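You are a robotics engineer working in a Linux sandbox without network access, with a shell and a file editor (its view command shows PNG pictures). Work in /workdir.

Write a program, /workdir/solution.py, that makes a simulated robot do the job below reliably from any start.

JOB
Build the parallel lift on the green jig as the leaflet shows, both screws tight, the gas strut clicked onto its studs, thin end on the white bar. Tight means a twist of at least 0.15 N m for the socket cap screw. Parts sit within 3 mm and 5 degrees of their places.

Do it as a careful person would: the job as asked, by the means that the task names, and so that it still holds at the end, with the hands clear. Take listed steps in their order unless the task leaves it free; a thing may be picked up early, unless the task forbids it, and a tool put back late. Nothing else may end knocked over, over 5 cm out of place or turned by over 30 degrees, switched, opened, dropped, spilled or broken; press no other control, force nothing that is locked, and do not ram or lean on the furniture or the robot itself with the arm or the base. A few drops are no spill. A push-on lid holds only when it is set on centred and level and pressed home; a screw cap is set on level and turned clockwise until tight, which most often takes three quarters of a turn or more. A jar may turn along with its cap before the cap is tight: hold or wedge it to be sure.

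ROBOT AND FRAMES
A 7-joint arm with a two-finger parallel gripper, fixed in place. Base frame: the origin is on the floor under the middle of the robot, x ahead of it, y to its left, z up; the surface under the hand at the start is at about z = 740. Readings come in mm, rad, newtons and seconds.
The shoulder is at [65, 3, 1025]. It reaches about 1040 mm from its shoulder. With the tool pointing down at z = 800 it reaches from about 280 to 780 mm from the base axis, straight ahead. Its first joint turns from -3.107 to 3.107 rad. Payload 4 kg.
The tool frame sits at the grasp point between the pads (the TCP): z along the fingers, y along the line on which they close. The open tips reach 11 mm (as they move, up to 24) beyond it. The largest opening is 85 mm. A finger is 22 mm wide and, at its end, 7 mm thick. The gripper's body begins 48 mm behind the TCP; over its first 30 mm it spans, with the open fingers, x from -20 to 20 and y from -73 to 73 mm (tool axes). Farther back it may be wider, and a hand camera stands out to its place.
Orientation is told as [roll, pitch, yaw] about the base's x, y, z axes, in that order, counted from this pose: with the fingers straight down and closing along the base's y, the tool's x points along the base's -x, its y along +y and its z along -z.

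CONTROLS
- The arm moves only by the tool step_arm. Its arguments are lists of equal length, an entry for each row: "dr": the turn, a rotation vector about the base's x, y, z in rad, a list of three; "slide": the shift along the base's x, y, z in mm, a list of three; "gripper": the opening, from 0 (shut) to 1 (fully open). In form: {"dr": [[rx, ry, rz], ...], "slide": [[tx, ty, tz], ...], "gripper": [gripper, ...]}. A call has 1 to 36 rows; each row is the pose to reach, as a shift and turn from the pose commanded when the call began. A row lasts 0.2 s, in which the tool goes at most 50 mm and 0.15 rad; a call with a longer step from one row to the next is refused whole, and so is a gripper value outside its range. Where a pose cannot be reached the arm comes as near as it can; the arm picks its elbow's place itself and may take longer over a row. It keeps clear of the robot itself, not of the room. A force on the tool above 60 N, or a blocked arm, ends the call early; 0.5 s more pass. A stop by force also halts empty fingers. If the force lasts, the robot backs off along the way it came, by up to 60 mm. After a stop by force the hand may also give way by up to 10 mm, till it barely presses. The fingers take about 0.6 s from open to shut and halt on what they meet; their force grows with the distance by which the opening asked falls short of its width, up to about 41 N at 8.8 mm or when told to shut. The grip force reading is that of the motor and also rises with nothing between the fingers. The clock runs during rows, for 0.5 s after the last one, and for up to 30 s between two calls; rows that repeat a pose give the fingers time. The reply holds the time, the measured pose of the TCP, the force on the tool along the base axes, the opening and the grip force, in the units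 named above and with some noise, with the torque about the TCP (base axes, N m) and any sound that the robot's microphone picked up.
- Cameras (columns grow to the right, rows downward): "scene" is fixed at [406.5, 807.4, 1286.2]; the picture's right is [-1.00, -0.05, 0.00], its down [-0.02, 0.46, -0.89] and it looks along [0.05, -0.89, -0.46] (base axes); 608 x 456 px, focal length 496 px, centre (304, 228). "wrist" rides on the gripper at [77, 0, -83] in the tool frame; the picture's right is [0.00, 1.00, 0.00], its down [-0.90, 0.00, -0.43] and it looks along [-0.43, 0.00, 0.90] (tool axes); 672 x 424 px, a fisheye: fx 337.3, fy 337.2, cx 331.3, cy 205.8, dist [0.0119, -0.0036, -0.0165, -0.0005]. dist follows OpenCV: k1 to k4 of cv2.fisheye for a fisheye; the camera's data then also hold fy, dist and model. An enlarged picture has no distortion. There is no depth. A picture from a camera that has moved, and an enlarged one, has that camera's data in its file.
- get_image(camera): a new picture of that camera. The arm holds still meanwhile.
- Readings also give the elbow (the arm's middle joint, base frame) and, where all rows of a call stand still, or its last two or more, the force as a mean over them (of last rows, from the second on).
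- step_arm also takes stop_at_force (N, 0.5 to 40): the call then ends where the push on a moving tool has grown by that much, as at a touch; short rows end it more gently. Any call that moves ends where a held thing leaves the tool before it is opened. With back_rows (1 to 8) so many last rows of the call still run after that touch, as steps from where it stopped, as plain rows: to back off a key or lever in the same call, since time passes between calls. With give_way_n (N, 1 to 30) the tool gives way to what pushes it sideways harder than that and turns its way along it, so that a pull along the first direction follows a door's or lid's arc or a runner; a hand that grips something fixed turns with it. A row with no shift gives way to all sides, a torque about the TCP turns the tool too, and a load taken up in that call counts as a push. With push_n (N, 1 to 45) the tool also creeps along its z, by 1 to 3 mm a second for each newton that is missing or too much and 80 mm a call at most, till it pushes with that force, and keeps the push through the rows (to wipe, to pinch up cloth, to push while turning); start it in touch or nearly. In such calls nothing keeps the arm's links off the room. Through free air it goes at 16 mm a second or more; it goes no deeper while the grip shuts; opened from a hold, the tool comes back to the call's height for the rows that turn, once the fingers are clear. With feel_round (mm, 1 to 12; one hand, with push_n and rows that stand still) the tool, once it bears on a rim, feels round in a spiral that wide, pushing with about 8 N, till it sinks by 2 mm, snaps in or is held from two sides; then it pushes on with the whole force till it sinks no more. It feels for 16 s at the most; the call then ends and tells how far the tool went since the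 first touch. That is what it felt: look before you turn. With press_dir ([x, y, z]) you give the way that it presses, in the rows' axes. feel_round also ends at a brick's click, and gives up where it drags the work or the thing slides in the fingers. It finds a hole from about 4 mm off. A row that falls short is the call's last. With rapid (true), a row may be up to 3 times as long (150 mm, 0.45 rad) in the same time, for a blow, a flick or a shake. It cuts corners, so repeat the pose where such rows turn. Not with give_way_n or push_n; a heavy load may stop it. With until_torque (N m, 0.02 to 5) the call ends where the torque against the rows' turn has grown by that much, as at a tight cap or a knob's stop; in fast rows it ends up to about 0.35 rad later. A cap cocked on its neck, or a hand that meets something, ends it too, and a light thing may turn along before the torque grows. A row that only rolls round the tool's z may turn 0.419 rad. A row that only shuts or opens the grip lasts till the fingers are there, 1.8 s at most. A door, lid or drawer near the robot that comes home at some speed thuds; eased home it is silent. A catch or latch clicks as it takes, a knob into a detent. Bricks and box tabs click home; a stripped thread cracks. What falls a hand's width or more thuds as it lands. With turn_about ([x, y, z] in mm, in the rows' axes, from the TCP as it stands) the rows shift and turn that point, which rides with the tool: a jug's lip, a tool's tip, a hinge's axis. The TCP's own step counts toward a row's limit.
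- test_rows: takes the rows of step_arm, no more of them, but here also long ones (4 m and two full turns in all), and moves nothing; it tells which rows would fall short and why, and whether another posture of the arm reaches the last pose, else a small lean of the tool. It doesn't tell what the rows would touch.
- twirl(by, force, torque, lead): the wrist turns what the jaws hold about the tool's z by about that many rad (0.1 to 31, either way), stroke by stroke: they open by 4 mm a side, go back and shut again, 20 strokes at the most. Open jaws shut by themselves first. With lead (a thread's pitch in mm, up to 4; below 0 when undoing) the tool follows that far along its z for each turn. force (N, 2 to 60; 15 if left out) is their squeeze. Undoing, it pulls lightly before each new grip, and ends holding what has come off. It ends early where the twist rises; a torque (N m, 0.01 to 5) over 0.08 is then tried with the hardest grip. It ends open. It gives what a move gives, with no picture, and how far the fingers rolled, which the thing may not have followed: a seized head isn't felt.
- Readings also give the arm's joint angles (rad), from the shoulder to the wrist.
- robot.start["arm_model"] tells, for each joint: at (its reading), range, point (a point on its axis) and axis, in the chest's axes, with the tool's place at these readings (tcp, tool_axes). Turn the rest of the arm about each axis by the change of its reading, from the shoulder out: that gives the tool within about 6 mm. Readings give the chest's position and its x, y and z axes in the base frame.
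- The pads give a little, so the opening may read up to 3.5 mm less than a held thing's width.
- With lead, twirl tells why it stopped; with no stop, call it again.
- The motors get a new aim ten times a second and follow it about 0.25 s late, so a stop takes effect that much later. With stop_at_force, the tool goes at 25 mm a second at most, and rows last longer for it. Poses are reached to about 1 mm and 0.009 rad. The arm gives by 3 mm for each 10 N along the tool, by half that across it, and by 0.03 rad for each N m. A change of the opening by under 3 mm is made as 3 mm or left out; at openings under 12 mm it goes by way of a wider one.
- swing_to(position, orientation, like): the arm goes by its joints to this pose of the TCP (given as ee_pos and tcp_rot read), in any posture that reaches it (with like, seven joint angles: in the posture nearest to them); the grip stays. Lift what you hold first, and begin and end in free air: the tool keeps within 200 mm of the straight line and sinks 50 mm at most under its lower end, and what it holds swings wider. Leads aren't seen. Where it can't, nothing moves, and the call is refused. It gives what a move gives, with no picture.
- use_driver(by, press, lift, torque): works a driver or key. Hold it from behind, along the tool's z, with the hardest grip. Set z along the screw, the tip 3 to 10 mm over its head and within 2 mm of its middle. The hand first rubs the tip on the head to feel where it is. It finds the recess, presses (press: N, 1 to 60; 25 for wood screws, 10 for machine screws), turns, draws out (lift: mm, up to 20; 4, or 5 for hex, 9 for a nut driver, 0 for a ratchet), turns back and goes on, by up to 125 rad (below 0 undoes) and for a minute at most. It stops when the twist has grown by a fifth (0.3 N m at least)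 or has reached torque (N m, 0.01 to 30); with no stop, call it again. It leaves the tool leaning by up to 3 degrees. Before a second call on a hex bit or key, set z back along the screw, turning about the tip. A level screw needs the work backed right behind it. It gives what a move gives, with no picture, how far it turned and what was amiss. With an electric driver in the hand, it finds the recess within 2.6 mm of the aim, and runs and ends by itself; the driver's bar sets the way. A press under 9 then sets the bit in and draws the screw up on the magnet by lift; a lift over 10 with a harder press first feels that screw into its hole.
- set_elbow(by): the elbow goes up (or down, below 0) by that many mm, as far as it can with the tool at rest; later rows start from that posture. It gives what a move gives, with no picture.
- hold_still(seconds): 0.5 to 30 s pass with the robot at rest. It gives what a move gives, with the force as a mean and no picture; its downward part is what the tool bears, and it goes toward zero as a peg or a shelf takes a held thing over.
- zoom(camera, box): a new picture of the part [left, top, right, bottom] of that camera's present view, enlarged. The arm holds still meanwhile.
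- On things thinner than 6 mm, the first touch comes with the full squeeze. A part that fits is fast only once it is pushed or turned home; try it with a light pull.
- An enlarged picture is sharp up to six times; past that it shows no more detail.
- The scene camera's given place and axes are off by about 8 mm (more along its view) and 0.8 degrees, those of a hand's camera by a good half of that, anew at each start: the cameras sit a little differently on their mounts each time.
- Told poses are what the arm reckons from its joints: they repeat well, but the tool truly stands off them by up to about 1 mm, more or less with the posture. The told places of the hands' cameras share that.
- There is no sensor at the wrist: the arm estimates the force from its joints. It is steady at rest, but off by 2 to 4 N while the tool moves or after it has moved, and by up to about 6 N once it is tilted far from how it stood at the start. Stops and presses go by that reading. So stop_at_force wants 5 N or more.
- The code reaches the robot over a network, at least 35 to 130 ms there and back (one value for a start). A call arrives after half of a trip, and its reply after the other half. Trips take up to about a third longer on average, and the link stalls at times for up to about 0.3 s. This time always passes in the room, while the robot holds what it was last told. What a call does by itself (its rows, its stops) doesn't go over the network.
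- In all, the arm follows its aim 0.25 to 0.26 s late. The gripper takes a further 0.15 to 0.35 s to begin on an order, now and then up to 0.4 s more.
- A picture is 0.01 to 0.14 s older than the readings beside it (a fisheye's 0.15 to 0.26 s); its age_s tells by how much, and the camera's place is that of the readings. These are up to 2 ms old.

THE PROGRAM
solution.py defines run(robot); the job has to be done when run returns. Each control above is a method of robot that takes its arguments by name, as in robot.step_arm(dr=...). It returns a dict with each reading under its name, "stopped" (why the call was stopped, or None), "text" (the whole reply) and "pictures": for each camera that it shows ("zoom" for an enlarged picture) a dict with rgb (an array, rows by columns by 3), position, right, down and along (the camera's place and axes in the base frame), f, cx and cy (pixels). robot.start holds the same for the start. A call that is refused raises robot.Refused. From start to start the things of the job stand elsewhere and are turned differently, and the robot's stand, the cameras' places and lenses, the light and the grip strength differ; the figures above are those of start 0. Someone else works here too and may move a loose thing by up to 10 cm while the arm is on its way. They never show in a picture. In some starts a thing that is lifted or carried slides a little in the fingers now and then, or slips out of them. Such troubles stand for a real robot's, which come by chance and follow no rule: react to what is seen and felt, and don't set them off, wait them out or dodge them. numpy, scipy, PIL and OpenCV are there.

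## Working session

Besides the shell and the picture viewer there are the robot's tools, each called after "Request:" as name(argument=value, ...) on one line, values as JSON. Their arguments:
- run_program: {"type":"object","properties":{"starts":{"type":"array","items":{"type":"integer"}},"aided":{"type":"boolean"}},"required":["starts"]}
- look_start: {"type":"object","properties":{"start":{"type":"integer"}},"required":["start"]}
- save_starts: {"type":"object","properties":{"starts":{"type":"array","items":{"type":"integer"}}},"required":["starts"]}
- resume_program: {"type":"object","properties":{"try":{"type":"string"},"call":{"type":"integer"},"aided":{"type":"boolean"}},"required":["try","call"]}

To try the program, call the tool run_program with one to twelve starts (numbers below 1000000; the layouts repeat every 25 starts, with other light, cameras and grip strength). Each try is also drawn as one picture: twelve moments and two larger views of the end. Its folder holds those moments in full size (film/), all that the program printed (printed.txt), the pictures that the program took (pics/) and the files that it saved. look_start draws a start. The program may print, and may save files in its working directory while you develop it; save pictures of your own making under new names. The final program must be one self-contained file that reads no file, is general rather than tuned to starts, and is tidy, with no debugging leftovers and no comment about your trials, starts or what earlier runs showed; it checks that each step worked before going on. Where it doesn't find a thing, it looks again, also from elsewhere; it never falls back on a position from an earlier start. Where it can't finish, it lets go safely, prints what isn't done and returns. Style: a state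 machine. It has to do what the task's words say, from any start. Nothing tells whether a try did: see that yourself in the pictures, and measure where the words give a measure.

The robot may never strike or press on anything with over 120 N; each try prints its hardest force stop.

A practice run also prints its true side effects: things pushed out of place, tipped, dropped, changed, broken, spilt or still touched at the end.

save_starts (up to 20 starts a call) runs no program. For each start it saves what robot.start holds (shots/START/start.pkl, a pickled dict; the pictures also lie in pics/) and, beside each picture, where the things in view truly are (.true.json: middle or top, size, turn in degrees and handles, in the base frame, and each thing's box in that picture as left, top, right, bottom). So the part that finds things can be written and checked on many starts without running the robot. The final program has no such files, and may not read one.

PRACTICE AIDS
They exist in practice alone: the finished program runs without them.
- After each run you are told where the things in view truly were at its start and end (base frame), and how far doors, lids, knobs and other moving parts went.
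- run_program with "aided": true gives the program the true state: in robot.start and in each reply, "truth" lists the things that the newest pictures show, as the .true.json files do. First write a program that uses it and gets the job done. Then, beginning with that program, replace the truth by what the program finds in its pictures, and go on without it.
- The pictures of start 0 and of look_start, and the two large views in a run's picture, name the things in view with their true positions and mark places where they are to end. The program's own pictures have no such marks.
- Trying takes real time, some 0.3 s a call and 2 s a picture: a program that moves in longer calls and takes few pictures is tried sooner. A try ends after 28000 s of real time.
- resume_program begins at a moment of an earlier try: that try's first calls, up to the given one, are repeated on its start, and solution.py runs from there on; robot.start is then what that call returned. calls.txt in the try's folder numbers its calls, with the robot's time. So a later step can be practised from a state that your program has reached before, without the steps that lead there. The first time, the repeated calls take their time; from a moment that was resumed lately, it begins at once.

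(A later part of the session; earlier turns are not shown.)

```bash
cd /workdir; sed -n 318,372p src/g_job.py; cat src/c_hand.py; cat src/f_eye.py
```

```text
        self.jig.pose[2, 3] += self.push_down(apply(self.jig.pose, EZ * JIG_TOP), 11, 0, 6, 7)
        self.eye.correction, self.jig.pose, misfit = calibrate(self.jig, sightings, 0.3)
        if misfit > 0.5 or abs(self.jig.pose[2, 3] - TABLE_HEIGHT) > 6:
            raise Trouble("the sightings of the jig do not agree")
        self.planner.floor = self.jig.pose[2, 3]
        self.slots = slots_on(self.jig)
        return self.find_parts

    def find_parts(self):
        """Takes stock; a round part that has dropped into its place is left there."""
        self.take_stock(STOCK)
        if self.surveys == 1 and any(len(self.loose(shape)) < count for shape, count, _ in STOCK):
            raise Trouble("not all things have been seen")
        for slot in self.slots:
            for part in self.loose(slot.shape) if slot.shape.round_about_z else ():
                off = (part.pose - slot.pose)[:3, 3]
                if (not slot.filled and part.upright and np.hypot(*off[:2]) < 4
                        and off[2] < slot.entry + 10 and not self.doubts(part) > 1):
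                    self.mirages.append(part)
                    self.planner.things[self.planner.things.index(part)] = slot.thing
                    slot.filled, slot.proud = True, slot.entry - slot.catch
        return self.choose

    # ----- states: bringing a part to its place -----

    def choose(self):
        """Takes up the first step of the leaflet that is not done."""
        self.slot = slot = next((slot for slot in self.slots if not slot.done), None)
        if not slot:
            return self.withdraw
        self.hand.raise_elbow()
        if slot.filled:
            return {DOWEL: self.press_home, BUSH: self.press_home, PLATE: self.press_home,
                    PLAIN_BAR: self.centre_bar, WHITE_BAR: self.check_stud,
                    SCREW: self.tighten, STRUT: self.click_on}[slot.shape]
        self.move, parts = self.plan(), self.loose(slot.shape)
        if not self.move and not parts:
            raise Trouble("no %s is to be seen" % slot.shape.name)
        self.part = self.move.thing if self.move else min(parts, key=self.doubts)
        return self.inspect

    def plan(self, only=None):
        """The next move; parts that the coming one would hem in are moved away first."""
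        planner, slot = self.planner, self.slot
        later = {s.shape: s for s in self.slots if not s.filled and s.shape is not slot.shape}
        for shape, its_slot in later.items():
            for part in [part for part in self.loose(shape) if only in (None, part)]:
                move = planner.rescue(part, slot.thing, its_slot, self.slots)
                if move:
                    return move
        parts = [part for part in self.loose(slot.shape) if only in (None, part)]
        in_the_way = [part for part in parts if self.on_jig(part)]
        return planner.next_move(in_the_way, slot) or planner.next_move(parts, slot)

    def inspect(self):
# ---------------------------------------------------------------------------------------
# The arm and its hand
# ---------------------------------------------------------------------------------------

UPPER_ARM, FOREARM, WRIST_TO_TCP = 420.8, 314.3, 309.5
JOINT_GIVE = np.array([0.5e-6] * 4 + [2e-6] * 3)
FULL_OPENING = 85.0
SETTLING_ROWS = 4
HARDEST_PUSH = 53
CAMERA_MOUNT = pose((77, 0, -83), np.array([[0, -0.903, -0.43], [1, 0, 0], [0, -0.43, 0.903]]))


def tip_reach(opening):
    """How far the finger tips stand beyond the TCP."""
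    return float(np.interp(opening, [0, 10, 20, 30, 40, 50, 60, 85],
                           [24.1, 24.4, 24.2, 23.7, 22.7, 21.1, 18.9, 11.1]))


def finger_parts(opening):
    """The corners of convex pieces that make up the fingers, in the tool's frame."""
    tip, inner = tip_reach(opening), opening / 2
    knuckle = np.interp(opening, [0, 85], [62, 69]), np.interp(opening, [0, 85], [-63, -84])
    pieces = (([(inner, tip), (inner + 7.5, tip), (inner + 14.5, tip - 37), (inner, tip - 38)], 11),
              ([(inner + 2, tip - 38), (inner + 15, tip - 37), (inner + 32, tip - 47), knuckle,
                (30, -85)], 13.5),
              ([(inner + 1, tip - 41), (inner + 14, tip - 41), (20, -80), (7, -80)], 20))
    return [np.array([(x, side * y, z) for y, z in outline for x in (-half, half)])
            for outline, half in pieces for side in (1, -1)]


@functools.lru_cache(maxsize=None)
def gripper_balls(opening):
    """Centres and radii of balls that cover the fingers, the hand, its camera and the wrist."""
    skin = []
    for part, spacing in zip(finger_parts(opening), (4, 4, 8, 8, 9, 9)):
        front, back = part[::2], part[1::2]
        rim = np.vstack([segment(a, b, spacing)[:-1] for a, b in zip(front, np.roll(front, 1, 0))])
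        skin += [rim + shift for shift in segment(np.zeros(3), back[0] - front[0], spacing)]
    bulk = ([(x, y, -64, 17) for x in (-6, 6) for y in (-18, 0, 18)]
            + [(0, 0, -z, 46) for z in (108, 135)] + [(0, 0, -z, 54) for z in range(170, 380, 35)]
            + [(x, y, z, 19) for x in (70, 94) for y in (-9, 9) for z in (-88, -110)]
            + [(-48, 0, z, 19) for z in (-90, -115)] + [(55, y, -160, 36) for y in (-22, 22)])
    balls = np.vstack([np.pad(np.vstack(skin), ((0, 0), (0, 1))), bulk])
    return balls[:, :3], balls[:, 3]


def fisheye_pixels(camera, lens, points):
    """Where points lie in the wrist camera's whole picture."""
    p = apply(inverse(camera), points)
    off_axis = np.arctan2(np.linalg.norm(p[:, :2], axis=1), p[:, 2])
    return [lens["cx"], lens["cy"]] + lens["f"] * off_axis[:, None] * unit(p[:, :2])


class Hand:
    """Moves the tool and keeps its latest readings."""

    def __init__(self, robot):
        self.robot = robot
        self.model = robot.start["arm_model"]
        self.chest = np.array(robot.start["chest position"], float)
        first_joint = self.model["point"][0]
        self.shoulder = self.chest + [first_joint[0], first_joint[1], 0.0]
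        self.asked_opening = FULL_OPENING
        self.sounds = []
        self.pressed_to = None
        self.note(robot.start)

    def note(self, reply):
        self.reply = reply
        axes = Rotation.from_euler("xyz", reply["tcp_rot"]).as_matrix() @ TOOL_DOWN
        self.pose = pose(reply["ee_pos"], axes)
        self.force = np.array(reply["wrist_force"], float)
        self.joints = np.array(reply["joint angles"], float)
        self.opening = reply["width"]
        if reply.get("heard"):
            self.sounds.append(str(reply["heard"]))
        return reply

    @property
    def place(self):
        return self.pose[:3, 3]

    def azimuth(self, place):
        return bearing(place - self.shoulder)

    def round_shoulder(self, radius, azimuth, height):
        return self.shoulder * [1, 1, 0] + radius * level(azimuth) + EZ * height

    def posture(self, tool):
        """Joint angles for a pose with the elbow upright, and the reach that is left."""
        d = tool[:3, 3] - WRIST_TO_TCP * tool[:3, 2] - self.shoulder
        span = np.linalg.norm(d)
        cosine = (span ** 2 - UPPER_ARM ** 2 - FOREARM ** 2) / (2 * UPPER_ARM * FOREARM)
        elbow = np.arccos(np.clip(cosine, -1, 1))
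        lift = np.arctan2(np.hypot(d[0], d[1]), d[2]) - np.arctan2(
            FOREARM * np.sin(elbow), UPPER_ARM + FOREARM * np.cos(elbow))
        m = (rot(EZ * bearing(d)) @ rot(EY * (lift + elbow))).T @ tool[:3, :3] * [-1, -1, 1]
        wrist = [-np.arctan2(m[1, 2], m[0, 2]), np.arccos(np.clip(m[2, 2], -1, 1)),
                 -np.arctan2(m[2, 1], -m[2, 0])]
        if abs(wrist[0]) > 2.0:
            wrist = [wrap(wrist[0] + np.pi), -wrist[1], wrap(wrist[2] + np.pi)]
        return np.array([bearing(d), lift, 0.0, elbow, *wrist]), UPPER_ARM + FOREARM - span

    def strain(self, tool):
        """How awkward a pose is for the arm: 0 at ease, infinite out of reach."""
        q, spare = self.posture(tool)
        if spare < 2.5 or q[3] > 2.48 or abs(q[5]) > 1.95 or abs(q[6]) > 2.85 or q[1] < -0.1:
            return np.inf
        return (max(0, 1 - spare / 35) ** 2 * 2 + max(0, 0.45 - q[5]) * 2
                + max(0, abs(q[6]) - 2.2) * 1.5 + max(0, q[3] - 2.15) * 4
                + max(0, 0.1 - q[1]) * 5 + 0.12 * abs(q[6]))

    def balls(self, tool, opening):
        """Balls that cover the hand and the forearm at a pose."""
        centres, radii = gripper_balls(round(opening))
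        q = self.posture(tool)[0]
        elbow = self.shoulder + UPPER_ARM * (level(q[0]) * np.sin(q[1]) + EZ * np.cos(q[1]))
        forearm = np.linspace(apply(tool, -EZ * WRIST_TO_TCP), elbow, 8)
        return np.vstack([apply(tool, centres), forearm]), np.r_[radii, [60] * 8]

    def compliance(self):
        """How far the TCP gives for each newton on it, as a 3 x 3 matrix."""
        moved, points, axes = np.eye(4), [], []
        for at, point, axis, angle in zip(self.model["at"], self.model["point"],
                                          self.model["axis"], self.joints):
            points.append(apply(moved, point))
            axes.append(moved[:3, :3] @ axis)
            turn = rot(np.array(axis) * (angle - at))
            moved = moved @ pose(point - turn @ point, turn)
        jacobian = np.cross(axes, apply(moved, self.model["tcp"]) - np.array(points)).T
        along = self.pose[:3, 2]
        return jacobian * JOINT_GIVE @ jacobian.T + 0.15 * (np.eye(3) + np.outer(along, along))

    def rows(self, slides, turns=None, **options):
        turns = np.zeros((len(slides), 3)) if turns is None else turns
        return self.note(self.robot.step_arm(
            dr=np.asarray(turns, float).tolist(), slide=np.asarray(slides, float).tolist(),
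            gripper=[float(self.asked_opening / FULL_OPENING)] * len(slides), **options))

    def polar(self, tool):
        """A pose as radius, azimuth, height, twist and lean, the last two from the arm's plane."""
        azimuth = self.azimuth(tool[:3, 3])
        heading, lean = heading_and_lean(rot(-EZ * azimuth) @ tool[:3, :3])
        wrist = self.joints[6] if tool is self.pose else self.posture(tool)[0][6]
        return np.array([np.linalg.norm((tool[:3, 3] - self.shoulder)[:2]), azimuth, tool[2, 3],
                         wrist + wrap(heading - wrist), lean[0], lean[1]])

    def way(self, start, end, stride=45.0):
        """Poses from start to end round the shoulder, a row's step apart."""
        first = self.polar(start)
        change = self.polar(end) - first
        length = np.linalg.norm(change[:3] * [1, first[0] + max(change[0], 0), 1])
        turn = abs(change[1] + change[3]) + np.linalg.norm(change[4:]) + abs(change[1]) / 2
        count = int(max(length / stride, turn / 0.135)) + 1
        steps = first + np.outer(np.arange(1, count + 1) / count, change)
        return [pose(self.round_shoulder(radius, azimuth, height),
                     rot(EZ * azimuth) @ rot([*lean, 0]) @ tool_axes(twist))
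                for radius, azimuth, height, twist, *lean in steps]

    def route(self, *stations, stride=45.0):
        return [step for start, end in zip((self.pose,) + stations, stations)
                for step in self.way(start, end, stride)]

    def follow(self, poses, **options):
        """Runs through poses; tells whether it did so without a stop."""
        for first in range(0, len(poses), 36 - SETTLING_ROWS):
            chunk = poses[first:first + 36 - SETTLING_ROWS]
            chunk = chunk + chunk[-1:] * SETTLING_ROWS
            turns = [rotvec(t[:3, :3] @ self.pose[:3, :3].T) for t in chunk]
            if self.rows([t[:3, 3] - self.place for t in chunk], turns, **options)["stopped"]:
                return False
            if not is_near(self.pose, chunk[-1], 6.0, 0.06):
                return False
        return True

    def go(self, *stations, stride=45.0):
        """Moves through free air by way of the given poses."""
        if not self.follow(self.route(*stations, stride=stride)):
            raise Trouble("the arm did not get where it was sent (%s)" % self.reply["stopped"])

    def feel(self, tool, force=8.0):
        """Moves slowly to a pose; tells whether it got there without touching anything."""
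        return self.follow(self.way(self.pose, tool, 4.0), stop_at_force=force)

    def settle(self, tool, within=0.45, tries=4):
        """Works off the small error that is left after a move."""
        for _ in range(tries):
            error = tool[:3, 3] - self.place
            turn = rotvec(tool[:3, :3] @ self.pose[:3, :3].T)
            if max(np.hypot(*error[:2]), abs(error[2]) / 2, 70 * np.linalg.norm(turn)) < within:
                break
            self.rows([0.75 * error] * SETTLING_ROWS, [0.75 * turn] * SETTLING_ROWS)

    def lift(self, by):
        count = int(abs(by) / 20) + 1
        self.rows([EZ * by * (k + 1) / count for k in range(count)])

    def grip(self, opening):
        self.asked_opening = opening
        self.rows(np.zeros((2, 3)))

    def raise_elbow(self):
        if abs(self.joints[2]) > 0.3:
            self.note(self.robot.set_elbow(by=200))

    def swing(self, tool):
        """Goes by the joints to a pose, into the posture with the elbow upright."""
        angles = Rotation.from_matrix(tool[:3, :3] @ TOOL_DOWN).as_euler("xyz")
        self.note(self.robot.swing_to(position=tool[:3, 3].tolist(), orientation=angles.tolist(),
                                      like=self.posture(tool)[0].tolist()))

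    def press(self, xy, floor, limit, step=2.5, steady=False):
        """Pushes straight down over xy till the TCP is at the floor or the force at its limit.

        The limit is a force, or a function that gives one for each height of the TCP.
        The arm's give would take the tool aside, so the aim is set off against it; a steady
        push also steers back to the spot of the first touch. The push is taken off again.
        """
        give = self.compliance()[:, 2]
        rest, aim, spot, steer = self.force[2], self.place.copy(), None, np.zeros(2)
        for _ in range(60):
            sag = max(0.0, self.place[2] - aim[2])
            sag += step / 2 if sag > 1.5 else 0.0
            drop = min(step, max(0.8, self.place[2] - floor + 0.4))
            new = np.r_[xy + steer - give[:2] / give[2] * sag, aim[2] - drop]
            stopped = self.rows([new - aim])["stopped"]
            aim = self.place.copy() if stopped else new
            force = self.force[2] - rest
            allowed = limit(self.place[2]) if callable(limit) else limit
            if stopped or force > allowed or self.force[2] > HARDEST_PUSH or self.place[2] < floor:
                break
            if steady and force > 8:
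                spot = self.place[:2] if spot is None else spot
                drift = self.place[:2] - spot
                steer = np.clip(steer - (drift - np.clip(drift, -0.3, 0.3)), -4, 4)
        self.pressed_to = self.place[2]
        self.rows([np.r_[xy, self.place[2]] - aim])


# ---------------------------------------------------------------------------------------
# The camera on the hand
# ---------------------------------------------------------------------------------------

SURVEY_BOX = (166, 5, 496, 335)


class Eye:
    """Takes enlarged pictures with the wrist camera."""

    def __init__(self, robot, hand):
        self.robot, self.hand = robot, hand
        self.lens = robot.start["pictures"]["wrist"]
        self.correction = np.eye(4)
        self.table_colour = None

    def overlook(self, radius, azimuth, height, pitch):
        """The tool's pose that puts the camera at a place round the shoulder."""
        axes = tool_axes(azimuth, pitch)
        return pose(self.hand.round_shoulder(radius, azimuth, height) - axes @ CAMERA_MOUNT[:3, 3],
                    axes)

    def shoot(self, box):
        reply = self.robot.zoom(camera="wrist", box=[int(edge) for edge in box])
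        return reply["pictures"]["zoom"], self.hand.pose, self.hand.opening

    def develop(self, shot):
        return View(*shot, self.table_colour, self.correction)

    def view(self, points, margin):
        """A view of the points and of a margin round them, from where the hand is."""
        camera = self.hand.pose @ CAMERA_MOUNT @ self.correction
        pixels = fisheye_pixels(camera, self.lens, points)
        border = margin * self.lens["f"] / np.linalg.norm(points.mean(axis=0) - camera[:3, 3])
        size = np.array(self.lens["rgb"].shape[1::-1])
        half = np.clip(np.ptp(pixels, axis=0).max() / 2 + border, 50, size[1] / 2 - 1)
        middle = np.clip((pixels.min(axis=0) + pixels.max(axis=0)) / 2, half, size - half)
        return self.develop(self.shoot([*(middle - half), *(middle + half)]))
```

```bash
cd /workdir; cat src/e_planner.py
```

```text
# ---------------------------------------------------------------------------------------
# Planning grasps and ways
# ---------------------------------------------------------------------------------------

PAD_HALF = 11.0
LEAST_GAP = 0.6
ROOMY = 7.0
INLAND = 100.0
SIGHT_LINES = np.array([(-np.sin(slant), 0, np.cos(slant)) for slant in (0.01, 0.2, 0.4, 0.54)])


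class Grasp:
    """A tool pose in the frame of a thing.

    Its use is to "place" the thing exactly, or only to "shift" it, to "pluck" it out of a corner,
    to "tip" it over, to "drag" it, or to "nudge" it with the shut finger tips.
    """

    def __init__(self, tool, width, cost, use):
        self.tool, self.width, self.cost, self.use = tool, width, cost, use


def pinches(rest, points, width, depths, pitches, rolls=(), headings=(0, np.pi), use="place"):
    """Grasps of a resting thing at points, the pads reaching down past them by a depth.

    Pitches and rolls count to both sides. Earlier points and depths in the lists are preferred.
    """
    found = []
    pitches = sorted({side * pitch for pitch in pitches for side in (1, -1)})
    rolls = [0] + [side * roll for roll in rolls for side in (1, -1)]
    for (i, point), (k, depth), pitch, roll, heading in itertools.product(
            enumerate(points), enumerate(depths), pitches, rolls, headings):
        depth = (depth - (width / 2 + 10) * abs(np.sin(roll))) / np.cos(roll)
        sine, cosine = abs(np.sin(pitch)), np.cos(pitch)
        aside = max(0, PAD_HALF - depth / (sine + cosine)) * min(1, abs(pitch) / 0.7)
        bite = (depth - (PAD_HALF - aside) * sine) / cosine
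        if bite > 2:
            axes = tool_axes(heading, pitch, roll)
            on_pad = np.array([-np.sign(pitch) * aside, 0, tip_reach(width) - bite])
            tool = inverse(rest) @ pose(apply(rest, point) - axes @ on_pad, axes)
            cost = (0.2 * i + 0.5 * k + 1.2 * abs(pitch) + 3 * abs(roll) + 0.3 * (pitch < 0)
                    + {"shift": 1, "pluck": 5}.get(use, 0))
            found.append(Grasp(tool, width, cost, use))
    return sorted(found, key=lambda grasp: grasp.cost)


def upset_grasps(shape, rest):
    """Grasps from which an upset thing can be tipped over."""
    if shape.round_about_z:
        width = 2 * shape.blocks[0].half[0]
        return pinches(rest, [EZ * 7], width, [5, 9], (0.3, 0.5, 0.65, 0.8),
                       headings=(np.pi / 2, -np.pi / 2), use="tip")
    middle, width = (8.5, 17) if shape is STRUT else (10, 28 if rest[2, 2] < -0.9 else 20)
    return pinches(rest, [(x, 0, middle) for x in np.array([0, 14, -14]) - 20 * (shape is STRUT)],
                   width, [7.4, 4.5], (0, 0.3, 0.6, 0.8, 1.0), (0.15, 0.3), use="tip")


def tipping_pose(thing):
    """The pose in which to let an upset thing go, so that it falls over towards a fair rest."""
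    shape = thing.shape
    angle = shape.upsets[thing.posture - shape.fair_rests]
    return shape.rolled(angle - np.sign(angle) * (1.3 if angle == np.pi else 0.92))


@functools.lru_cache(maxsize=None)
def grasps_of(shape, posture):
    if posture >= shape.fair_rests:
        return upset_grasps(shape, shape.rests[posture])
    flat, side = np.eye(4), shape.rests[posture]

    def end_to_end(length, depths):
        return pinches(side, [(0, y, length / 2) for y in (0, 5, -5, 8.5, -8.5)], length, depths,
                       (0, 0.2, 0.4, 0.6), headings=(np.pi / 2, -np.pi / 2), use="shift")

    def skew(height, width, depth):
        return pinches(side, [(0, y, height) for y in (0, 6, -6)], width, [depth], (0, 0.3),
                       headings=[k * np.pi / 6 for k in range(12) if k % 3], use="pluck")

    if shape is DOWEL and posture == 0:
        return pinches(flat, [EZ * 38], 10, [12], (0, 0.2, 0.4, 0.6), headings=[0])
    if shape is DOWEL:
        return (pinches(side, [EZ * 33, EZ * 25], 10, [4.2], (0, 0.3, 0.7, 0.85))
                + pinches(side, [EZ * 25, EZ * 12, EZ * 42], 10, [4.2, 2.8], (0, 0.3), [0.2],
                          use="shift")
                + end_to_end(50, [4.2, 2.5]))
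    if shape is BUSH and posture == 0:
        return pinches(flat, [EZ * 22.5], 22.8, [5.5, 9], (0, 0.2, 0.4, 0.6, 0.8), headings=[0])
    if shape is BUSH:
        return (pinches(side, [EZ * 22.5], 22.8, [9.5], (0, 0.3, 0.6, 0.75, 0.9))
                + pinches(side, [EZ * 22.5], 22.8, [7, 4], (0, 0.3), [0.2], use="shift")
                + end_to_end(25, [8, 3]) + skew(15, 29, 7))
    if shape is SCREW:
        return (pinches(side, [EZ * 25], 13, [6.0], (0, 0.25, 0.5, 0.75, 0.84, 0.95), [0.15])
                + pinches(side, [EZ * 25], 13, [4.5, 3], (0, 0.25, 0.5), use="shift")
                + pinches(side, [EZ * 7], 7.8, [3.8, 2.5], [0], use="shift")
                + end_to_end(28, [4.8, 3]) + skew(23, 20, 4.5))
    if shape is PLATE:
        points = [(x, 0, 4) for x in (0, 12, -12, 30, -30, 44, -44)]
        return (pinches(flat, points, 42, [6.5, 3.2], (0, 0.15, 0.3, 0.45, 0.6, 0.75, 0.9, 1.05))
                + pinches(flat, points[:3], 42, [9.5, 13], (0, 0.3, 0.6), (0.14, 0.28),
                          use="shift"))
    if shape is STRUT:
        points = [(x, 0, 8.5) for x in (-20, -8, -34, 2, -48)]
        return (pinches(flat, points, 17, [7.4], (0, 0.2, 0.4, 0.6, 0.8, 1.0), [0.22])
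                + pinches(flat, points[:3], 17, [4.5], (0, 0.3), use="shift")
                + pinches(flat, [(x, 0, 8) for x in (-STRUT_SOCKET, STRUT_SOCKET)], 17.6, [6.5],
                          (0.5, 0.75, 1.0, 1.15), headings=np.arange(16) * np.pi / 8, use="drag"))
    return (pinches(flat, [(x, 0, 12) for x in (0, 12, -12, 26, -26)], 28, [9, 3.2],
                    (0, 0.2, 0.4, 0.6, 0.8))
            + pinches(flat, [(x, 0, 10) for x in (110, -110, 55, -55)], 28, [8.5],
                      (0, 0.3, 0.6, 0.9), [0.15], use="drag"))


def touches(thing):
    """Ways to lay an edge of the shut finger tips on top of a thing."""
    found = []
    for block, share in itertools.product(thing.shape.blocks, (0, 0.7, -0.7)):
        longest = np.eye(3)[block.half.argmax()] * block.half
        inside = apply(thing.pose @ block.frame, share * longest)
        plumb = inside + np.outer(np.arange(0, 40, 0.3), EZ)
        top = plumb[thing.distance(plumb) < 0.3][-1]
        for k, pitch in itertools.product(range(12), (0.08, 0.4, 0.75)):
            axes = tool_axes(k * np.pi / 6, pitch)
            tool = pose(top - axes @ [4 - PAD_HALF, 0, tip_reach(0)], axes)
            found.append(Grasp(inverse(thing.pose) @ tool, 0, 2 * pitch + abs(share)
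                               + (thing.corners[:, 2].max() - top[2]) / 6, "nudge"))
    return sorted(found, key=lambda grasp: grasp.cost)


def likenesses(shape, at):
    """The poses in which a shape looks just as it does at this one."""
    if shape.round_about_z and abs(at[2, 2]) > 0.85:
        return [at @ flat_pose(0, 0, 0, k * np.pi / 8) for k in range(16)]
    if shape is DOWEL:
        return [at, at @ pose(EZ * 50, rot(EX * np.pi))]
    return [at, at @ flat_pose(0, 0, 0, np.pi)] if shape.spin < np.pi else [at]


def as_gripped(grasp, lay):
    """A thing's pose in the tool's frame once the jaws have centred it and squared it up."""
    pads, error = EZ * (tip_reach(grasp.width) - 5), lay @ grasp.tool
    return (pose(apply(error, pads) * [1, 0, 1], rot(EY * rotvec(error[:3, :3])[1]))
            @ pose(-pads) @ inverse(grasp.tool))


class Stance:
    """How the hand stands at one end of a move: the thing's pose, and the opening there."""

    def __init__(self, cost=np.inf, at=None, opening=None):
        self.cost, self.at, self.opening = cost, at, opening


class Move:
    """A way to take a thing from one stance to another; final if that is its place."""

    def __init__(self, thing, grasp, source, target, final):
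        self.thing, self.grasp, self.final = thing, grasp, final
        self.source, self.target = source, target
        self.cost = grasp.cost + source.cost + target.cost


def cheapest(options):
    options = [option for option in options if option and np.isfinite(option.cost)]
    return min(options, key=lambda option: option.cost, default=None)


class Planner:
    """Chooses grasps and ways that the arm reaches and that keep clear of the known things."""

    def __init__(self, hand):
        self.hand = hand
        self.things, self.vain_grasps = [], []
        self.floor = TABLE_HEIGHT
        self.table = None

    def others(self, thing):
        return [other for other in self.things if other is not thing]

    def gap(self, balls, things, most=ROOMY):
        for thing in things:
            most = thing.gap(*balls, most)
        return most

    def from_edge(self, point):
        """How far inside the table's edge a point is."""
        return cv2.pointPolygonTest(self.table, (point[0], point[1]), True)

    def stance(self, shape, at, grasp, things):
        """The cost of holding a thing at a pose and of opening the fingers there."""
        tool = at @ grasp.tool
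        strain = self.hand.strain(tool) + self.hand.strain(raised(tool, 45)) / 2
        if np.isinf(strain) or tool[2, 2] > -0.35:
            return Stance()
        strain += 1.5 * np.arccos(min(1, -(SIGHT_LINES @ tool[2, :3]).min()))
        strain += 3 * sum(is_near(tool, vain, 12, 0.25) for vain in self.vain_grasps)
        shut = self.gap(self.hand.balls(tool, grasp.width), things)
        own_gap = 1.5 if grasp.use in ("place", "drag") else -3
        best = Stance()
        for play in (7, 4.5, 2.5) if shut >= LEAST_GAP else ():
            opening = grasp.width + 2 * play
            centres, radii = balls = self.hand.balls(tool, opening)
            gap = min(shut, self.gap(balls, things))
            if (gap >= LEAST_GAP and (centres[:, 2] - radii).min() > self.floor + 0.2
                    and self.gap(balls, [Thing(shape, at)]) > own_gap):
                cost = strain + 2.5 * (1 - gap / ROOMY) ** 2 + 0.15 * (7 - play)
                best = cheapest([best, Stance(cost, at, opening)])
                if gap > 4.5:
                    break
        return best

    def best_stance(self, shape, at, grasp, things):
        """The cheapest stance at a pose, or at one in which the shape looks the same."""
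        best, poses = Stance(), likenesses(shape, at)
        strains = [self.hand.strain(like @ grasp.tool) for like in poses]
        for k in np.argsort(strains):
            if strains[k] < best.cost:
                best = cheapest([best, self.stance(shape, poses[k], grasp, things)]) or best
        return best

    def sources(self, thing, things, drags=False):
        """Each grasp by which a thing can be taken where it lies, with its stance."""
        for grasp in grasps_of(thing.shape, thing.posture):
            if (grasp.use == "drag") == drags:
                stance = self.best_stance(thing.shape, thing.pose, grasp, things)
                if np.isfinite(stance.cost):
                    yield grasp, stance

    def best_sources(self, thing, things, count, drags=False):
        sources = self.sources(thing, things, drags)
        return sorted(sources, key=lambda pair: pair[0].cost + pair[1].cost)[:count]

    def direct(self, thing, slot, things, targets):
        """The best move of a thing straight to its place; targets remembers the stances there."""
        best = None
        for grasp in grasps_of(thing.shape, thing.posture):
            if grasp.use != "place" or best and grasp.cost > best.cost:
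                continue
            if grasp not in targets:
                targets[grasp] = Stance()
                for k, short in enumerate(slot.release_heights):
                    stance = self.best_stance(thing.shape, raised(slot.pose, short), grasp, things)
                    stance.cost += 0.5 * k
                    targets[grasp] = cheapest([targets[grasp], stance]) or stance
            if grasp.cost + targets[grasp].cost < (best.cost if best else np.inf):
                source = self.best_stance(thing.shape, thing.pose, grasp, things)
                best = cheapest([best, Move(thing, grasp, source, targets[grasp], True)])
        if best and thing.askew:
            best.cost += 12
        return best

    def free_poses(self, thing, laying, things):
        """Poses in which a thing could be laid on the bare table, within easy reach."""
        spots = []
        for radius, azimuth in itertools.product(range(380, 741, 40), np.arange(-1.1, 1.11, 0.07)):
            spot = self.hand.round_shoulder(radius, azimuth, self.floor + 8)
            room = min(self.from_edge(spot) - 25,
                       self.gap((spot[None], np.zeros(1)), things, thing.shape.radius + 55))
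            if room > min(thing.shape.radius, 60) + 15:
                spots.append((np.linalg.norm(spot - thing.centre) / 8 - room, tuple(spot)))
        chosen = []
        for _, spot in sorted(spots):
            if len(chosen) < 7 and all(np.linalg.norm(np.subtract(spot, c)) > 70 for c in chosen):
                chosen.append(spot)
        for spot, k in itertools.product(chosen, range(min(12, len(thing.shape.yaws(laying))))):
            at = flat_pose(0, 0, self.floor, k * np.pi / 6) @ laying
            shift = (spot - apply(at, thing.shape.centre)) * [1, 1, 0]
            laid = Thing(thing.shape, shifted(at, shift))
            if self.gap((laid.shell, np.zeros(len(laid.shell))), things, 15) >= 15:
                yield laid

    def staging(self, thing, slot, things, targets, grasps=None, tip=True):
        """A move that lays a thing down elsewhere, so that it can go to its place from there."""
        grasps = grasps or self.best_sources(thing, things, 60 if thing.upset else 12)
        onward, slot = [], None if thing.upset else slot
        laying = tipping_pose(thing) if thing.upset and tip else thing.rest
        for laid in self.free_poses(thing, laying, things) if grasps else ():
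            move = self.direct(laid, slot, things, targets) if slot else None
            if move or not slot:
                onward.append(((move.cost if move else 0)
                               + np.linalg.norm(laid.centre - thing.centre) / 400, laid.pose))
        best = None
        for cost, at in sorted(onward, key=lambda option: option[0])[:30]:
            for (grasp, source), drop in itertools.product(grasps, (0, 3, 6.5, 10)):
                if not best or cost + drop + grasp.cost + source.cost < best.cost:
                    target = self.best_stance(thing.shape, raised(at, drop), grasp, things)
                    target.cost += cost + drop
                    best = cheapest([best, Move(thing, grasp, source, target, False)])
        return best

    def dragging(self, thing, things):
        """A move that draws a thing nearer along the table, and turns it towards the arm."""
        moves = []
        grasps = self.best_sources(thing, things, 3, drags=True)
        azimuth = self.hand.azimuth(thing.centre)
        for (grasp, source), pull, aside, turn in itertools.product(
                grasps, (60, 110, 160), (-0.6, 0, 0.6), (-0.5, 0, 0.5)):
            held_at = apply(source.at @ grasp.tool, EZ * 20)
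            at = (pose(held_at - pull * level(azimuth + aside)) @ flat_pose(0, 0, 0, turn)
                  @ pose(-held_at) @ source.at)
            target = self.stance(thing.shape, at, grasp, things)
            if np.isfinite(target.cost) and self.is_free(
                    self.hand.way(source.at @ grasp.tool, at @ grasp.tool, 15), target.opening,
                    Thing(thing.shape, inverse(grasp.tool)), things, 4):
                centre = apply(at, thing.shape.centre)
                target.cost += (self.hand.polar(pose(centre))[0] / 30
                                + 3 * abs(np.sin(bearing(at[:3, 0]) - self.hand.azimuth(centre))))
                moves.append(Move(thing, grasp, source, target, False))
        return cheapest(moves)

    def nudging(self, thing, things):
        """A move that draws a thing, with the finger tips on its top, to where it can be taken."""
        def room(at):
            shell = Thing(thing.shape, at).shell
            return self.gap((shell, np.zeros(len(shell))), things, 0)

        ends = []
        for k, length in itertools.product(range(12), (14, 30)):
            way = [shifted(thing.pose, level(k * np.pi / 6) * length * s) for s in (0, 0.5, 1)]
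            moved = Thing(thing.shape, way[-1])
            if min(map(room, way)) > room(thing.pose) - 1 and self.from_edge(moved.centre) > 25:
                costs = [grasp.cost + stance.cost for grasp, stance in self.sources(moved, things)]
                remoteness = self.hand.polar(pose(moved.centre))[0]
                ends.append((min(costs, default=remoteness / 10) - length / 15, way))
        grasps = [grasp for grasp in touches(thing)
                  if self.hand.strain(thing.pose @ grasp.tool) < 2.5
                  and self.is_free([thing.pose @ grasp.tool], 0, None, things, LEAST_GAP)]
        for (cost, way), grasp in itertools.product(sorted(ends, key=lambda end: end[0]), grasps):
            if self.is_free([at @ grasp.tool for at in way], 0, None, things, LEAST_GAP):
                return Move(thing, grasp, Stance(0.0, way[0], 0), Stance(cost, way[-1], 0), False)
        return None

    def next_move(self, parts, slot):
        """The best move towards filling a slot with one of the parts."""
        targets = {part: {} for part in parts}
        move = cheapest(self.direct(part, slot, self.others(part), targets[part]) for part in parts)
        if move and move.cost < 6:
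            return move
        staged = cheapest(self.staging(part, slot, self.others(part), targets[part])
                          for part in parts)
        if staged:
            staged.cost += 1
        return (cheapest([move, staged])
                or cheapest(self.staging(part, None, self.others(part), {}, tip=False)
                            for part in parts if part.upset)
                or cheapest(self.dragging(part, self.others(part)) for part in parts)
                or cheapest(self.nudging(part, self.others(part)) for part in parts))

    def rescue(self, part, coming, slot, slots):
        """A move that takes a part away, if a coming thing would leave no good grasp of it."""
        if coming.distance(part.shell).min() > 90:
            return None
        now = self.others(part)
        then = now + [coming]
        if any(grasp.cost + stance.cost < 5 for grasp, stance in self.sources(part, then)):
            return None
        grasps = self.best_sources(part, now, 12)
        later = [s.thing for s in slots[:slots.index(slot)] if not s.filled]
        return self.staging(part, None, now + later, {}, grasps) if grasps else None

    def bulk(self, tool, opening, load):
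        """Balls that cover the hand and its load."""
        centres, radii = self.hand.balls(tool, opening)
        shell = apply(tool, load.shell) if load else np.zeros((0, 3))
        return np.vstack([centres, shell]), np.r_[radii, np.zeros(len(shell))]

    def is_free(self, poses, opening, load, things, margin):
        """Whether the arm reaches the poses, with the hand and its load clear of the things.

        A way may begin in postures that would not be chosen, if the arm is in one already.
        """
        def out_of_reach(tool):
            return np.isinf(self.hand.strain(tool))

        later = itertools.dropwhile(out_of_reach, poses) if out_of_reach(self.hand.pose) else poses
        if any(map(out_of_reach, later)):
            return False
        return all(self.gap(self.bulk(tool, opening, load), things, margin) >= margin
                   for tool in poses)

    def lowest(self, tool, opening, load):
        """The height of the lowest point of the hand and its load."""
        centres, radii = self.bulk(tool, opening, load)
        return (centres[:, 2] - radii).min()

    def inland(self, load):
        """Poses that take a load which could roll away from the table's edge before it goes up."""
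        hand, centre, options = self.hand, apply(self.hand.pose, load.centre), []
        for rise, length, k in itertools.product((1, 15, 30), (30, 55, 80), range(12)):
            shift, high = length * level(k * np.pi / 6), raised(hand.pose, rise)
            gain = min(INLAND, self.from_edge(centre + shift)) - self.from_edge(centre)
            if load.shape.round_about_z and gain > 15:
                options.append((rise + length / 10 - gain, [high, shifted(high, shift)]))
        for _, stations in sorted(options, key=lambda option: option[0]):
            if self.is_free(hand.way(*stations, 8), hand.opening, load, self.things, 9):
                return stations
        return []

    def stations(self, end, opening, load):
        """Poses by way of which the tool gets to the end: up, across and down."""
        hand = self.hand
        levels = [self.lowest(tool, opening, load) - self.floor for tool in (hand.pose, end)]
        if min(levels) > 70 and self.is_free(hand.way(hand.pose, end, 25), opening, load,
                                             self.things, 12):
            return [end]
        detours = itertools.product((76, 100, 130, 170, 220, 290), (0, 40, 100, 180, 280))
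        for height, pull in sorted(detours, key=sum):
            ends = []
            for tool, low in zip((hand.pose, end), levels):
                rise, clear = max(0, height - low), max(0, 68 - low)
                inward = min(pull, max(0, hand.polar(tool)[0] - 430))
                ends.append((raised(tool, clear if inward else rise),
                             shifted(tool, EZ * rise - inward * level(hand.azimuth(tool[:3, 3])))))
            high = [*ends[0], *ends[1][::-1]]
            across = [step for a, b in zip(high, high[1:]) for step in hand.way(a, b, 25)]
            if self.is_free(across[1:-1], opening, load, self.things, 6):
                legs = zip(high, high[1:] + [end])
                return [start for start, after in legs if not np.allclose(start, after)] + [end]
        return None

    def vantages(self, points, axes, distance, opening, load, lens, wanted):
        """Poses from which the camera sees the points, near the given axes and line of sight."""
        target = points.mean(axis=0)
        outward = np.cross(level(self.hand.azimuth(target)), EZ)
        options = []
        for lean, scale, slant, side in itertools.product(
                (0, 0.15, -0.15, 0.3, -0.3, 0.5, 0.75), (1, 0.85, 1.25),
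                (0.08, 0.2, 0.32, 0.44, 0.54), (0, 0.2, -0.2, 0.4, -0.4)):
            leaning = rot(outward * lean) @ axes
            sight = leaning @ unit(np.array([-np.tan(slant), np.tan(side), 1]))
            tool = pose(target - scale * distance * sight - leaning @ CAMERA_MOUNT[:3, 3], leaning)
            cost = (3 * np.arccos(min(1, sight @ wanted)) + 4 * abs(lean) + abs(scale - 1)
                    + self.hand.strain(tool) / 2)
            options.append((cost, tool))
        for cost, tool in sorted(options, key=lambda option: option[0]):
            if np.isinf(cost):
                return
            pixels = fisheye_pixels(tool @ CAMERA_MOUNT, lens, points)
            if pixels.min() < 22 or pixels[:, 0].max() > 640 or pixels[:, 1].max() > 255:
                continue
            rays = np.linspace(points, apply(tool, CAMERA_MOUNT[:3, 3]), 40)[5:].reshape(-1, 3)
            hiding = [t for t in self.things if t.shape in (KEY, LEAFLET)]
            hiding += [Thing(load.shape, tool @ load.pose)] if load else []
            if (self.gap((rays, np.zeros(len(rays))), hiding) > 3
                    and self.lowest(tool, opening, load) > self.floor + 30
                    and self.is_free([tool], opening, load, self.things, 9)):
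                yield tool

    def poke(self, point, radius, opening):
        """The pose in which the finger tips lie on a level disc round a point."""
        options = []
        for k, pitch in itertools.product(range(-5, 6), (0, 0.1, 0.2, 0.3)):
            heading = self.hand.azimuth(point) + k * np.pi / 8
            axes = rot(np.cross(level(self.hand.azimuth(point)), EZ) * pitch) @ tool_axes(heading)
            tool = pose(point + EZ * radius * np.tan(pitch) - axes[:, 2] * tip_reach(opening), axes)
            cost = (self.hand.strain(tool) + self.hand.strain(raised(tool, 40)) / 2
                    + 4 * pitch + 0.1 * abs(k))
            if np.isfinite(cost):
                gap = self.gap(self.hand.balls(raised(tool, 4), opening), self.things, 3.5)
                options.append(Stance(cost + 3.5 - gap, tool))
        best = cheapest(options)
        if not best:
            raise Trouble("the finger tips cannot reach a place that has to be pressed")
        return best.at
```

```bash
cd /workdir; ls runs/044_start21 runs/044_start21/film | head -40; ls runs/044_start21/pics | wc -l; grep -n -i "twirl" runs/044_start21/calls.txt; sed -n 650,700p runs/044_start21/calls.txt | cut -c1-200; cat runs/044_start21/printed.txt; cat dev/hook.py
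```

```text
runs/044_start21:
calls.txt
film
film.png
pics
printed.txt
solution.py

runs/044_start21/film:
00_0s.png
01_55s.png
02_141s.png
03_245s.png
04_376s.png
05_578s.png
06_834s.png
07_1064s.png
08_1338s.png
09_1827s.png
10_2251s.png
11_2748s.png
612
696:696 883.2 s twirl
870:870 1423.1 s twirl
971:971 1721.3 s twirl
1121:1121 2110.1 s twirl
650 810.5 s step_arm
651 811.3 s step_arm
652 812.0 s step_arm
653 812.8 s step_arm
654 813.6 s step_arm
655 814.3 s step_arm
656 815.1 s step_arm
657 815.9 s step_arm
658 816.7 s set_elbow
659 824.0 s step_arm
660 824.0 s zoom
661 828.6 s step_arm
662 828.7 s zoom
663 830.4 s step_arm
664 832.8 s step_arm
665 834.1 s step_arm
666 835.7 s step_arm
667 836.5 s step_arm
668 844.4 s step_arm
669 847.0 s step_arm
670 847.0 s zoom
671 847.2 s zoom
672 849.9 s step_arm
673 851.2 s step_arm
674 852.0 s step_arm
675 852.8 s step_arm
676 853.5 s step_arm
677 854.3 s step_arm
678 855.0 s step_arm
679 855.8 s step_arm
680 857.2 s step_arm
681 857.9 s step_arm
682 858.7 s step_arm
683 859.5 s step_arm
684 860.2 s step_arm
685 861.0 s step_arm
686 861.8 s step_arm
687 863.1 s step_arm
688 864.1 s step_arm
689 866.1 s set_elbow
690 873.2 s step_arm
691 874.6 s step_arm
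692 876.0 s step_arm
693 877.3 s step_arm
694 878.7 s step_arm
695 880.9 s step_arm
696 883.2 s twirl
697 884.6 s step_arm
698 885.4 s step_arm
699 886.9 s step_arm
700 891.1 s step_arm
tighten: the screw 1 does not stand in its hole
tighten: the screw 1 does not stand in its hole
tighten: the screw 1 does not stand in its hole
take: the fingers did not get the screw
tighten: the screw 1 does not stand in its hole
take: the fingers did not get the screw
inspect: the screw is not where it was seen
Not done: screw 1, screw 2, strut


# ======================= development only =======================
import pickle, time, base64
np.set_printoptions(precision=2, suppress=True, linewidth=200)
LOGF, MEDDLE = [], []
def log(*a):
    LOGF.append(' '.join(str(x) for x in a))
class Proxy:
    def __init__(s, r):
        s.r, s.n, s.start, s.Refused, s.truth, s.pics = r, 0, r.start, r.Refused, {}, []
    def __getattr__(s, name):
        def call(**kw):
            s.n += 1
            for f in MEDDLE: f(s, name, kw)
            o = getattr(s.r, name)(**kw)
            if name == 'zoom':
                s.truth = o.get('truth') or []
                log('   #%d zoom pic%d' % (s.n, len(s.pics)))
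            else:
                extra = {k: v for k, v in kw.items() if k not in ('dr', 'slide', 'gripper', 'like', 'position', 'orientation')}
                log('   #%d %s n%d %s pos %s F %s w %.1f j2 %.2f %s %s' % (s.n, name, len(kw.get('slide', [])), extra or '', np.array(o['ee_pos']), np.array(o['wrist_force']), o['width'], o['joint angles'][2], o.get('stopped') or '', o.get('heard') or ''))
                if 'feel_round' in kw or name == 'twirl' or o['stopped']: log('      TEXT', o['text'].replace('\n', ' | ').split('chest axes')[-1][50:])
            if JOB and JOB[0].load and o.get('truth') and 'ee_pos' in o:
                T = pose(o['ee_pos'], Rotation.from_euler('xyz', o['tcp_rot']).as_matrix() @ TOOL_DOWN); c = apply(T @ JOB[0].load.pose, JOB[0].load.shape.centre)
                word = {'plain bar': 'plain', 'white bar': 'studded', 'plate': 'lift side plate'}.get(JOB[0].load.shape.name, JOB[0].load.shape.name)
                for t in sorted([t for t in o['truth'] if word in t['name'] and 'board' not in t['name']], key=lambda t: np.linalg.norm(t['centre'] - c))[:1]:
                    log('      HELD', t['name'], 'at', t['centre'], 'in tool', (t['centre'] - c) @ T[:3, :3], 'yaw', t['yaw'], 'tilt', t['tilt'], 'belief tilt %.0f' % np.degrees(np.arccos(np.clip((T @ JOB[0].load.pose)[2, 2], -1, 1))))
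            return o
        return call
SHAPES = {s.name: s for s in (JIG, DOWEL, BUSH, SCREW, PLAIN_BAR, WHITE_BAR, PLATE, STRUT, DOWEL_BOARD, PLATE_REST, KEY_BOARD, KEY, LEAFLET)}
def snapshot(j):
    return dict(jig=j.jig.pose, corr=j.eye.correction, colour=j.eye.table_colour, table=j.planner.table, floor=j.planner.floor,
                loose=[(t.shape.name, t.pose) for t in j.planner.things if t not in j.built], surveys=j.surveys,
                slots=[{k: v for k, v in vars(s).items() if isinstance(v, (bool, int, float, np.floating, np.ndarray)) and k not in ('entry', 'catch', 'push')} | dict(at=s.pose) for s in j.slots], asked=j.hand.asked_opening,
                start={k: j.robot.start[k] for k in ('arm_model', 'chest position')}, lens={k: j.eye.lens[k] for k in ('f', 'cx', 'cy')})
def restore(j, s):
    j.jig = Thing(JIG, s['jig']); j.eye.correction, j.eye.table_colour = s['corr'], s['colour']
    j.planner.table, j.planner.floor, j.surveys = s['table'], s['floor'], s['surveys']
    j.slots = slots_on(j.jig); j.hand.asked_opening = s['asked']
    for slot, d in zip(j.slots, s['slots']):
        d = dict(d); slot.thing.pose = d.pop('at'); vars(slot).update(d)
    j.planner.things = j.built + [Thing(SHAPES[n], p) for n, p in s['loose']]
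def short(t):
    return '%s %s yaw %.1f sc %.2f sh %.2f wk %.2f share %.2f' % (t.shape.name, t.centre, np.degrees(bearing(t.pose[:3, 0] if t.upright else t.pose[:3, 2])), t.score, t.sharpness, np.linalg.norm(t.slope), t.share)
_fit, QUIET = fit, [0]
def fit(thing, views, reach, freedom=None, others=()):
    r = _fit(thing, views, reach, freedom, others)
    if not QUIET[0]:
        log('      fit r%.1f f%s' % (reach, '-' if freedom is None else len(freedom)), short(r), 'moved', r.centre - thing.centre, 'turn %.1f' % np.degrees(angle_between(r.pose, thing.pose)), 'pics', [v.number for v in views])
        FITS.append((thing.shape.name, thing.pose, r.pose, [v.number for v in views], [(o.shape.name, o.pose) for o in others]))
    return r
FITS = []
def hush(f):
    def g(*a, **k):
        QUIET[0] += 1
        try: return f(*a, **k)
        finally: QUIET[0] -= 1
    return g
find, sight_jig, find_fallen = hush(find), hush(sight_jig), hush(find_fallen)
_slide = hush(slide_in_hand)
def slide_in_hand(t, v):
    r = _slide(t, v); log('      SLIDE', r); return r
_shoot, _develop = Eye.shoot, Eye.develop
def shoot(s, box):
    o = _shoot(s, box); o[0]['number'] = len(s.robot.pics)
    s.robot.pics.append(dict(pic={k: v for k, v in o[0].items() if k != 'rgb'} | dict(png=cv2.imencode('.png', o[0]['rgb'])[1]), pose=o[1], opening=o[2], truth=s.robot.truth, call=s.robot.n, load=JOB[0].load and (JOB[0].load.shape.name, o[1] @ JOB[0].load.pose)))
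    return o
def develop(s, shot):
    v = _develop(s, shot); v.number = shot[0]['number']; return v
Eye.shoot, Eye.develop = shoot, develop
SNAPS, JOB = {}, []
def traced(name):
    f = getattr(Job, name)
    @functools.wraps(f)
    def g(j):
        t0 = time.process_time()
        log('==', name, j.slot.name if j.slot else '', 'after call', j.robot.n)
        if name == 'choose': SNAPS[j.robot.n] = snapshot(j)
        if STOP and name == 'choose' and any(s.name == STOP and s.done for s in j.slots): return None
        if STOP == name: return None
        try: return f(j)
        except Exception as e:
            log('!!', name, repr(e)); raise
        finally:
            if name in ('choose', 'inspect') and j.move:
                m = j.move; T = m.source.at @ m.grasp.tool; U = m.target.at @ m.grasp.tool
                log('   move', m.thing.shape.name, m.thing.centre, 'final' if m.final else 'stage', 'cost %.1f+%.1f+%.1f' % (m.grasp.cost, m.source.cost, m.target.cost), 'open', m.source.opening, m.target.opening, 'from', j.hand.polar(T), 'to', j.hand.polar(U))
            if name == 'measure_jig': log('   cal', j.eye.correction[:3, 3], rotvec(j.eye.correction[:3, :3]) * 1000, short(j.jig))
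            if name == 'find_parts':
                for t in j.planner.things: log('      ', short(t))
            if time.process_time() - t0 > 4: log('   cpu %.0f s' % (time.process_time() - t0))
    setattr(Job, name, g)
_push = Job.push_down
def push_down(j, *a, **k):
    r = _push(j, *a, **k); log('   PUSHED proud %.2f' % r); return r
Job.push_down = push_down
for _n in STATES: traced(_n)
def verdict(j, p):
    T = p.r.get_image(camera='wrist').get('truth') or []
    if not T: return
    words = {'dowel': 'pivot dowel', 'bush': 'flanged bush', 'screw': 'cap screw', 'plate': 'lift side plate', 'strut': 'strut', 'plain bar': 'plain', 'white bar': 'studded'}
    out = []
    for s in j.slots:
        t = min([t for t in T if words[s.shape.name] in t['name']], key=lambda t: np.linalg.norm(t['centre'] - s.thing.centre), default=None)
        if not t: out.append(s.name + ' unseen'); continue
        off = t['centre'] - s.thing.centre; yaw = np.degrees(wrap(np.radians(t['yaw']) - bearing(s.pose[:3, 0])))
        if s.shape.spin < 3: yaw = (yaw + 90 * (s.shape is not PLATE)) % 180 - 90
        if s.shape.round_about_z: yaw = 0
        log('VERDICT', s.name, off, 'yaw %.0f tilt %s' % (yaw, t['tilt']))
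        if np.abs(off).max() > 2.5 or abs(yaw) > 3 or t['tilt'] > 3: out.append('%s off %s yaw %.0f tilt %s' % (s.name, off.round(), yaw, t['tilt']))
    print('VERDICT', out or 'all in place')
def run(robot):
    p = Proxy(robot)
    if RESUME:
        s = pickle.loads(base64.b64decode(RESUME)); p.n = s['call']
        p.start = {**s['start'], **robot.start, 'pictures': {'wrist': dict(s['lens'], rgb=np.zeros((424, 672, 3)))}}
        p.start.update(s['start'])
        if 'ee_pos' not in p.start: p.start.update({k: v for k, v in p.hold_still(seconds=0.5).items() if k != 'pictures'})
    j = Job(p); JOB.append(j)
    if RESUME:
        restore(j, s); j.wake = j.choose
    try:
        j.run()
        if j.slots and not STOP: verdict(j, p)
    except Exception:
        import traceback; log(traceback.format_exc()); print(traceback.format_exc()[-700:])
    finally:
        open('log.txt', 'w').write('\n'.join(LOGF) + '\n')
        pickle.dump(dict(pics=p.pics, fits=FITS, snaps=SNAPS, corr=j.eye.correction, colour=j.eye.table_colour), open('data.pkl', 'wb'))
```

```bash
cd /workdir; ls runs/044_start21/pics | sed -n 1,10p; for s in 20 21 22; do echo start $s; grep zoom runs/044_start$s/calls.txt | awk '{printf "%d:%s ", NR, $1}' | tr ' ' '\n' | awk -F: '$2>630 && $2<900' | tr '\n' ' '; echo; done; cat mont.py
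```

```text
000_scene.json
000_scene.png
000_wrist.json
000_wrist.png
004_zoom.json
004_zoom.png
007_zoom.json
007_zoom.png
009_zoom.json
009_zoom.png
start 20
86:643 87:645 88:651 89:652 90:680 91:682 92:689 93:690 94:711 95:713 96:715 97:717 98:719 99:721 100:723 101:725 102:727 103:729 104:731 105:733 106:735 107:737 108:755 109:757 110:759 111:761 112:768 113:769 114:802 115:804 116:806 117:810 118:812 119:814 120:816 121:818 122:820 123:822 124:824 125:826 126:828 127:830 128:832 129:834 130:838 131:840 132:842 133:844 134:846 135:848 136:850 137:852 138:854 139:856 140:858 141:860 142:862 143:865 144:867 145:869 146:871 147:873 148:875 149:877 150:879 151:881 152:883 153:885 154:887 155:889 156:893 157:895 158:897 159:899 
start 21
71:636 72:637 73:660 74:662 75:670 76:671 77:701 78:703 79:705 80:707 81:709 82:711 83:713 84:715 85:717 86:719 87:721 88:723 89:725 90:738 91:740 92:742 93:744 94:746 95:748 96:750 97:752 98:754 99:756 100:758 101:760 102:762 103:774 104:776 105:778 106:780 107:782 108:784 109:786 110:788 111:790 112:792 113:794 114:796 115:798 116:810 117:812 118:814 119:816 120:818 121:820 122:822 123:824 124:826 125:828 126:830 127:832 128:834 129:845 130:847 131:849 132:851 133:853 134:855 135:857 136:859 137:861 138:863 139:876 140:878 141:880 142:882 143:884 144:886 145:888 146:890 147:892 148:894 149:896 150:898 
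start 22
86:640 87:642 88:649 89:650 90:676 91:678 92:684 93:685 94:722 95:724 96:739 97:741 98:748 99:749 100:766 101:768 102:770 103:772 104:774 105:776 106:778 107:780 108:782 109:784 110:791 111:793 112:795 113:797 114:799 115:801 116:803 117:805 118:807 119:809 120:818 121:820 122:822 123:824 124:826 125:828 126:830 127:832 128:834 129:836 130:846 131:848 132:850 133:852 134:854 135:856 136:858 137:860 138:862 139:864 140:873 141:875 142:877 143:879 144:881 145:883 146:885 147:887 148:889 149:891 
import sys
from PIL import Image, ImageDraw
def mont(files,out,cols=3,scale=1.0,crop=None):
    ims=[Image.open(f).convert('RGB') for f in files]
    if crop: ims=[i.crop(crop) for i in ims]
    ims=[i.resize((int(i.width*scale),int(i.height*scale)),Image.LANCZOS) for i in ims]
    w=max(i.width for i in ims);h=max(i.height for i in ims)
    rows=(len(ims)+cols-1)//cols
    M=Image.new('RGB',(w*cols,h*rows))
    for k,i in enumerate(ims):
        M.paste(i,((k%cols)*w,(k//cols)*h)); ImageDraw.Draw(M).text(((k%cols)*w+3,(k//cols)*h+3),files[k][-34:],fill=(255,0,255))
    M.save(out)
if __name__=='__main__':
    mont(sys.argv[4:],sys.argv[1],int(sys.argv[2]),float(sys.argv[3]))
```

```bash
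cd /workdir; P=runs/044_start21/pics; python mont.py /tmp/a.png 4 0.7 $P/660_zoom.png $P/662_zoom.png $P/670_zoom.png $P/671_zoom.png runs/044_start22/pics/{740,741,748,749}_zoom.png 2>&1 | tail -1;  python mont.py /tmp/a.png 4 0.7 $P/660_zoom.png $P/662_zoom.png $P/670_zoom.png $P/671_zoom.png runs/044_start22/pics/{739,741,748,749}_zoom.png; python -c "
from PIL import Image; print(Image.open('/tmp/a.png').size)"
```

```text
FileNotFoundError: [Errno 2] No such file or directory: 'runs/044_start21/pics/660_zoom.png'
(1320, 440)Traceback (most recent call last):
  File "/workdir/mont.py", line 14, in <module>
    mont(sys.argv[4:],sys.argv[1],int(sys.argv[2]),float(sys.argv[3]))
    ~~~~^^^^^^^^^^^^^^^^^^^^^^^^^^^^^^^^^^^^^^^^^^^^^^^^^^^^^^^^^^^^^^
  File "/workdir/mont.py", line 4, in mont
    ims=[Image.open(f).convert('RGB') for f in files]
         ~~~~~~~~~~^^^
    fp = builtins.open(filename, "rb")
FileNotFoundError: [Errno 2] No such file or directory: 'runs/044_start21/pics/660_zoom.png'
```

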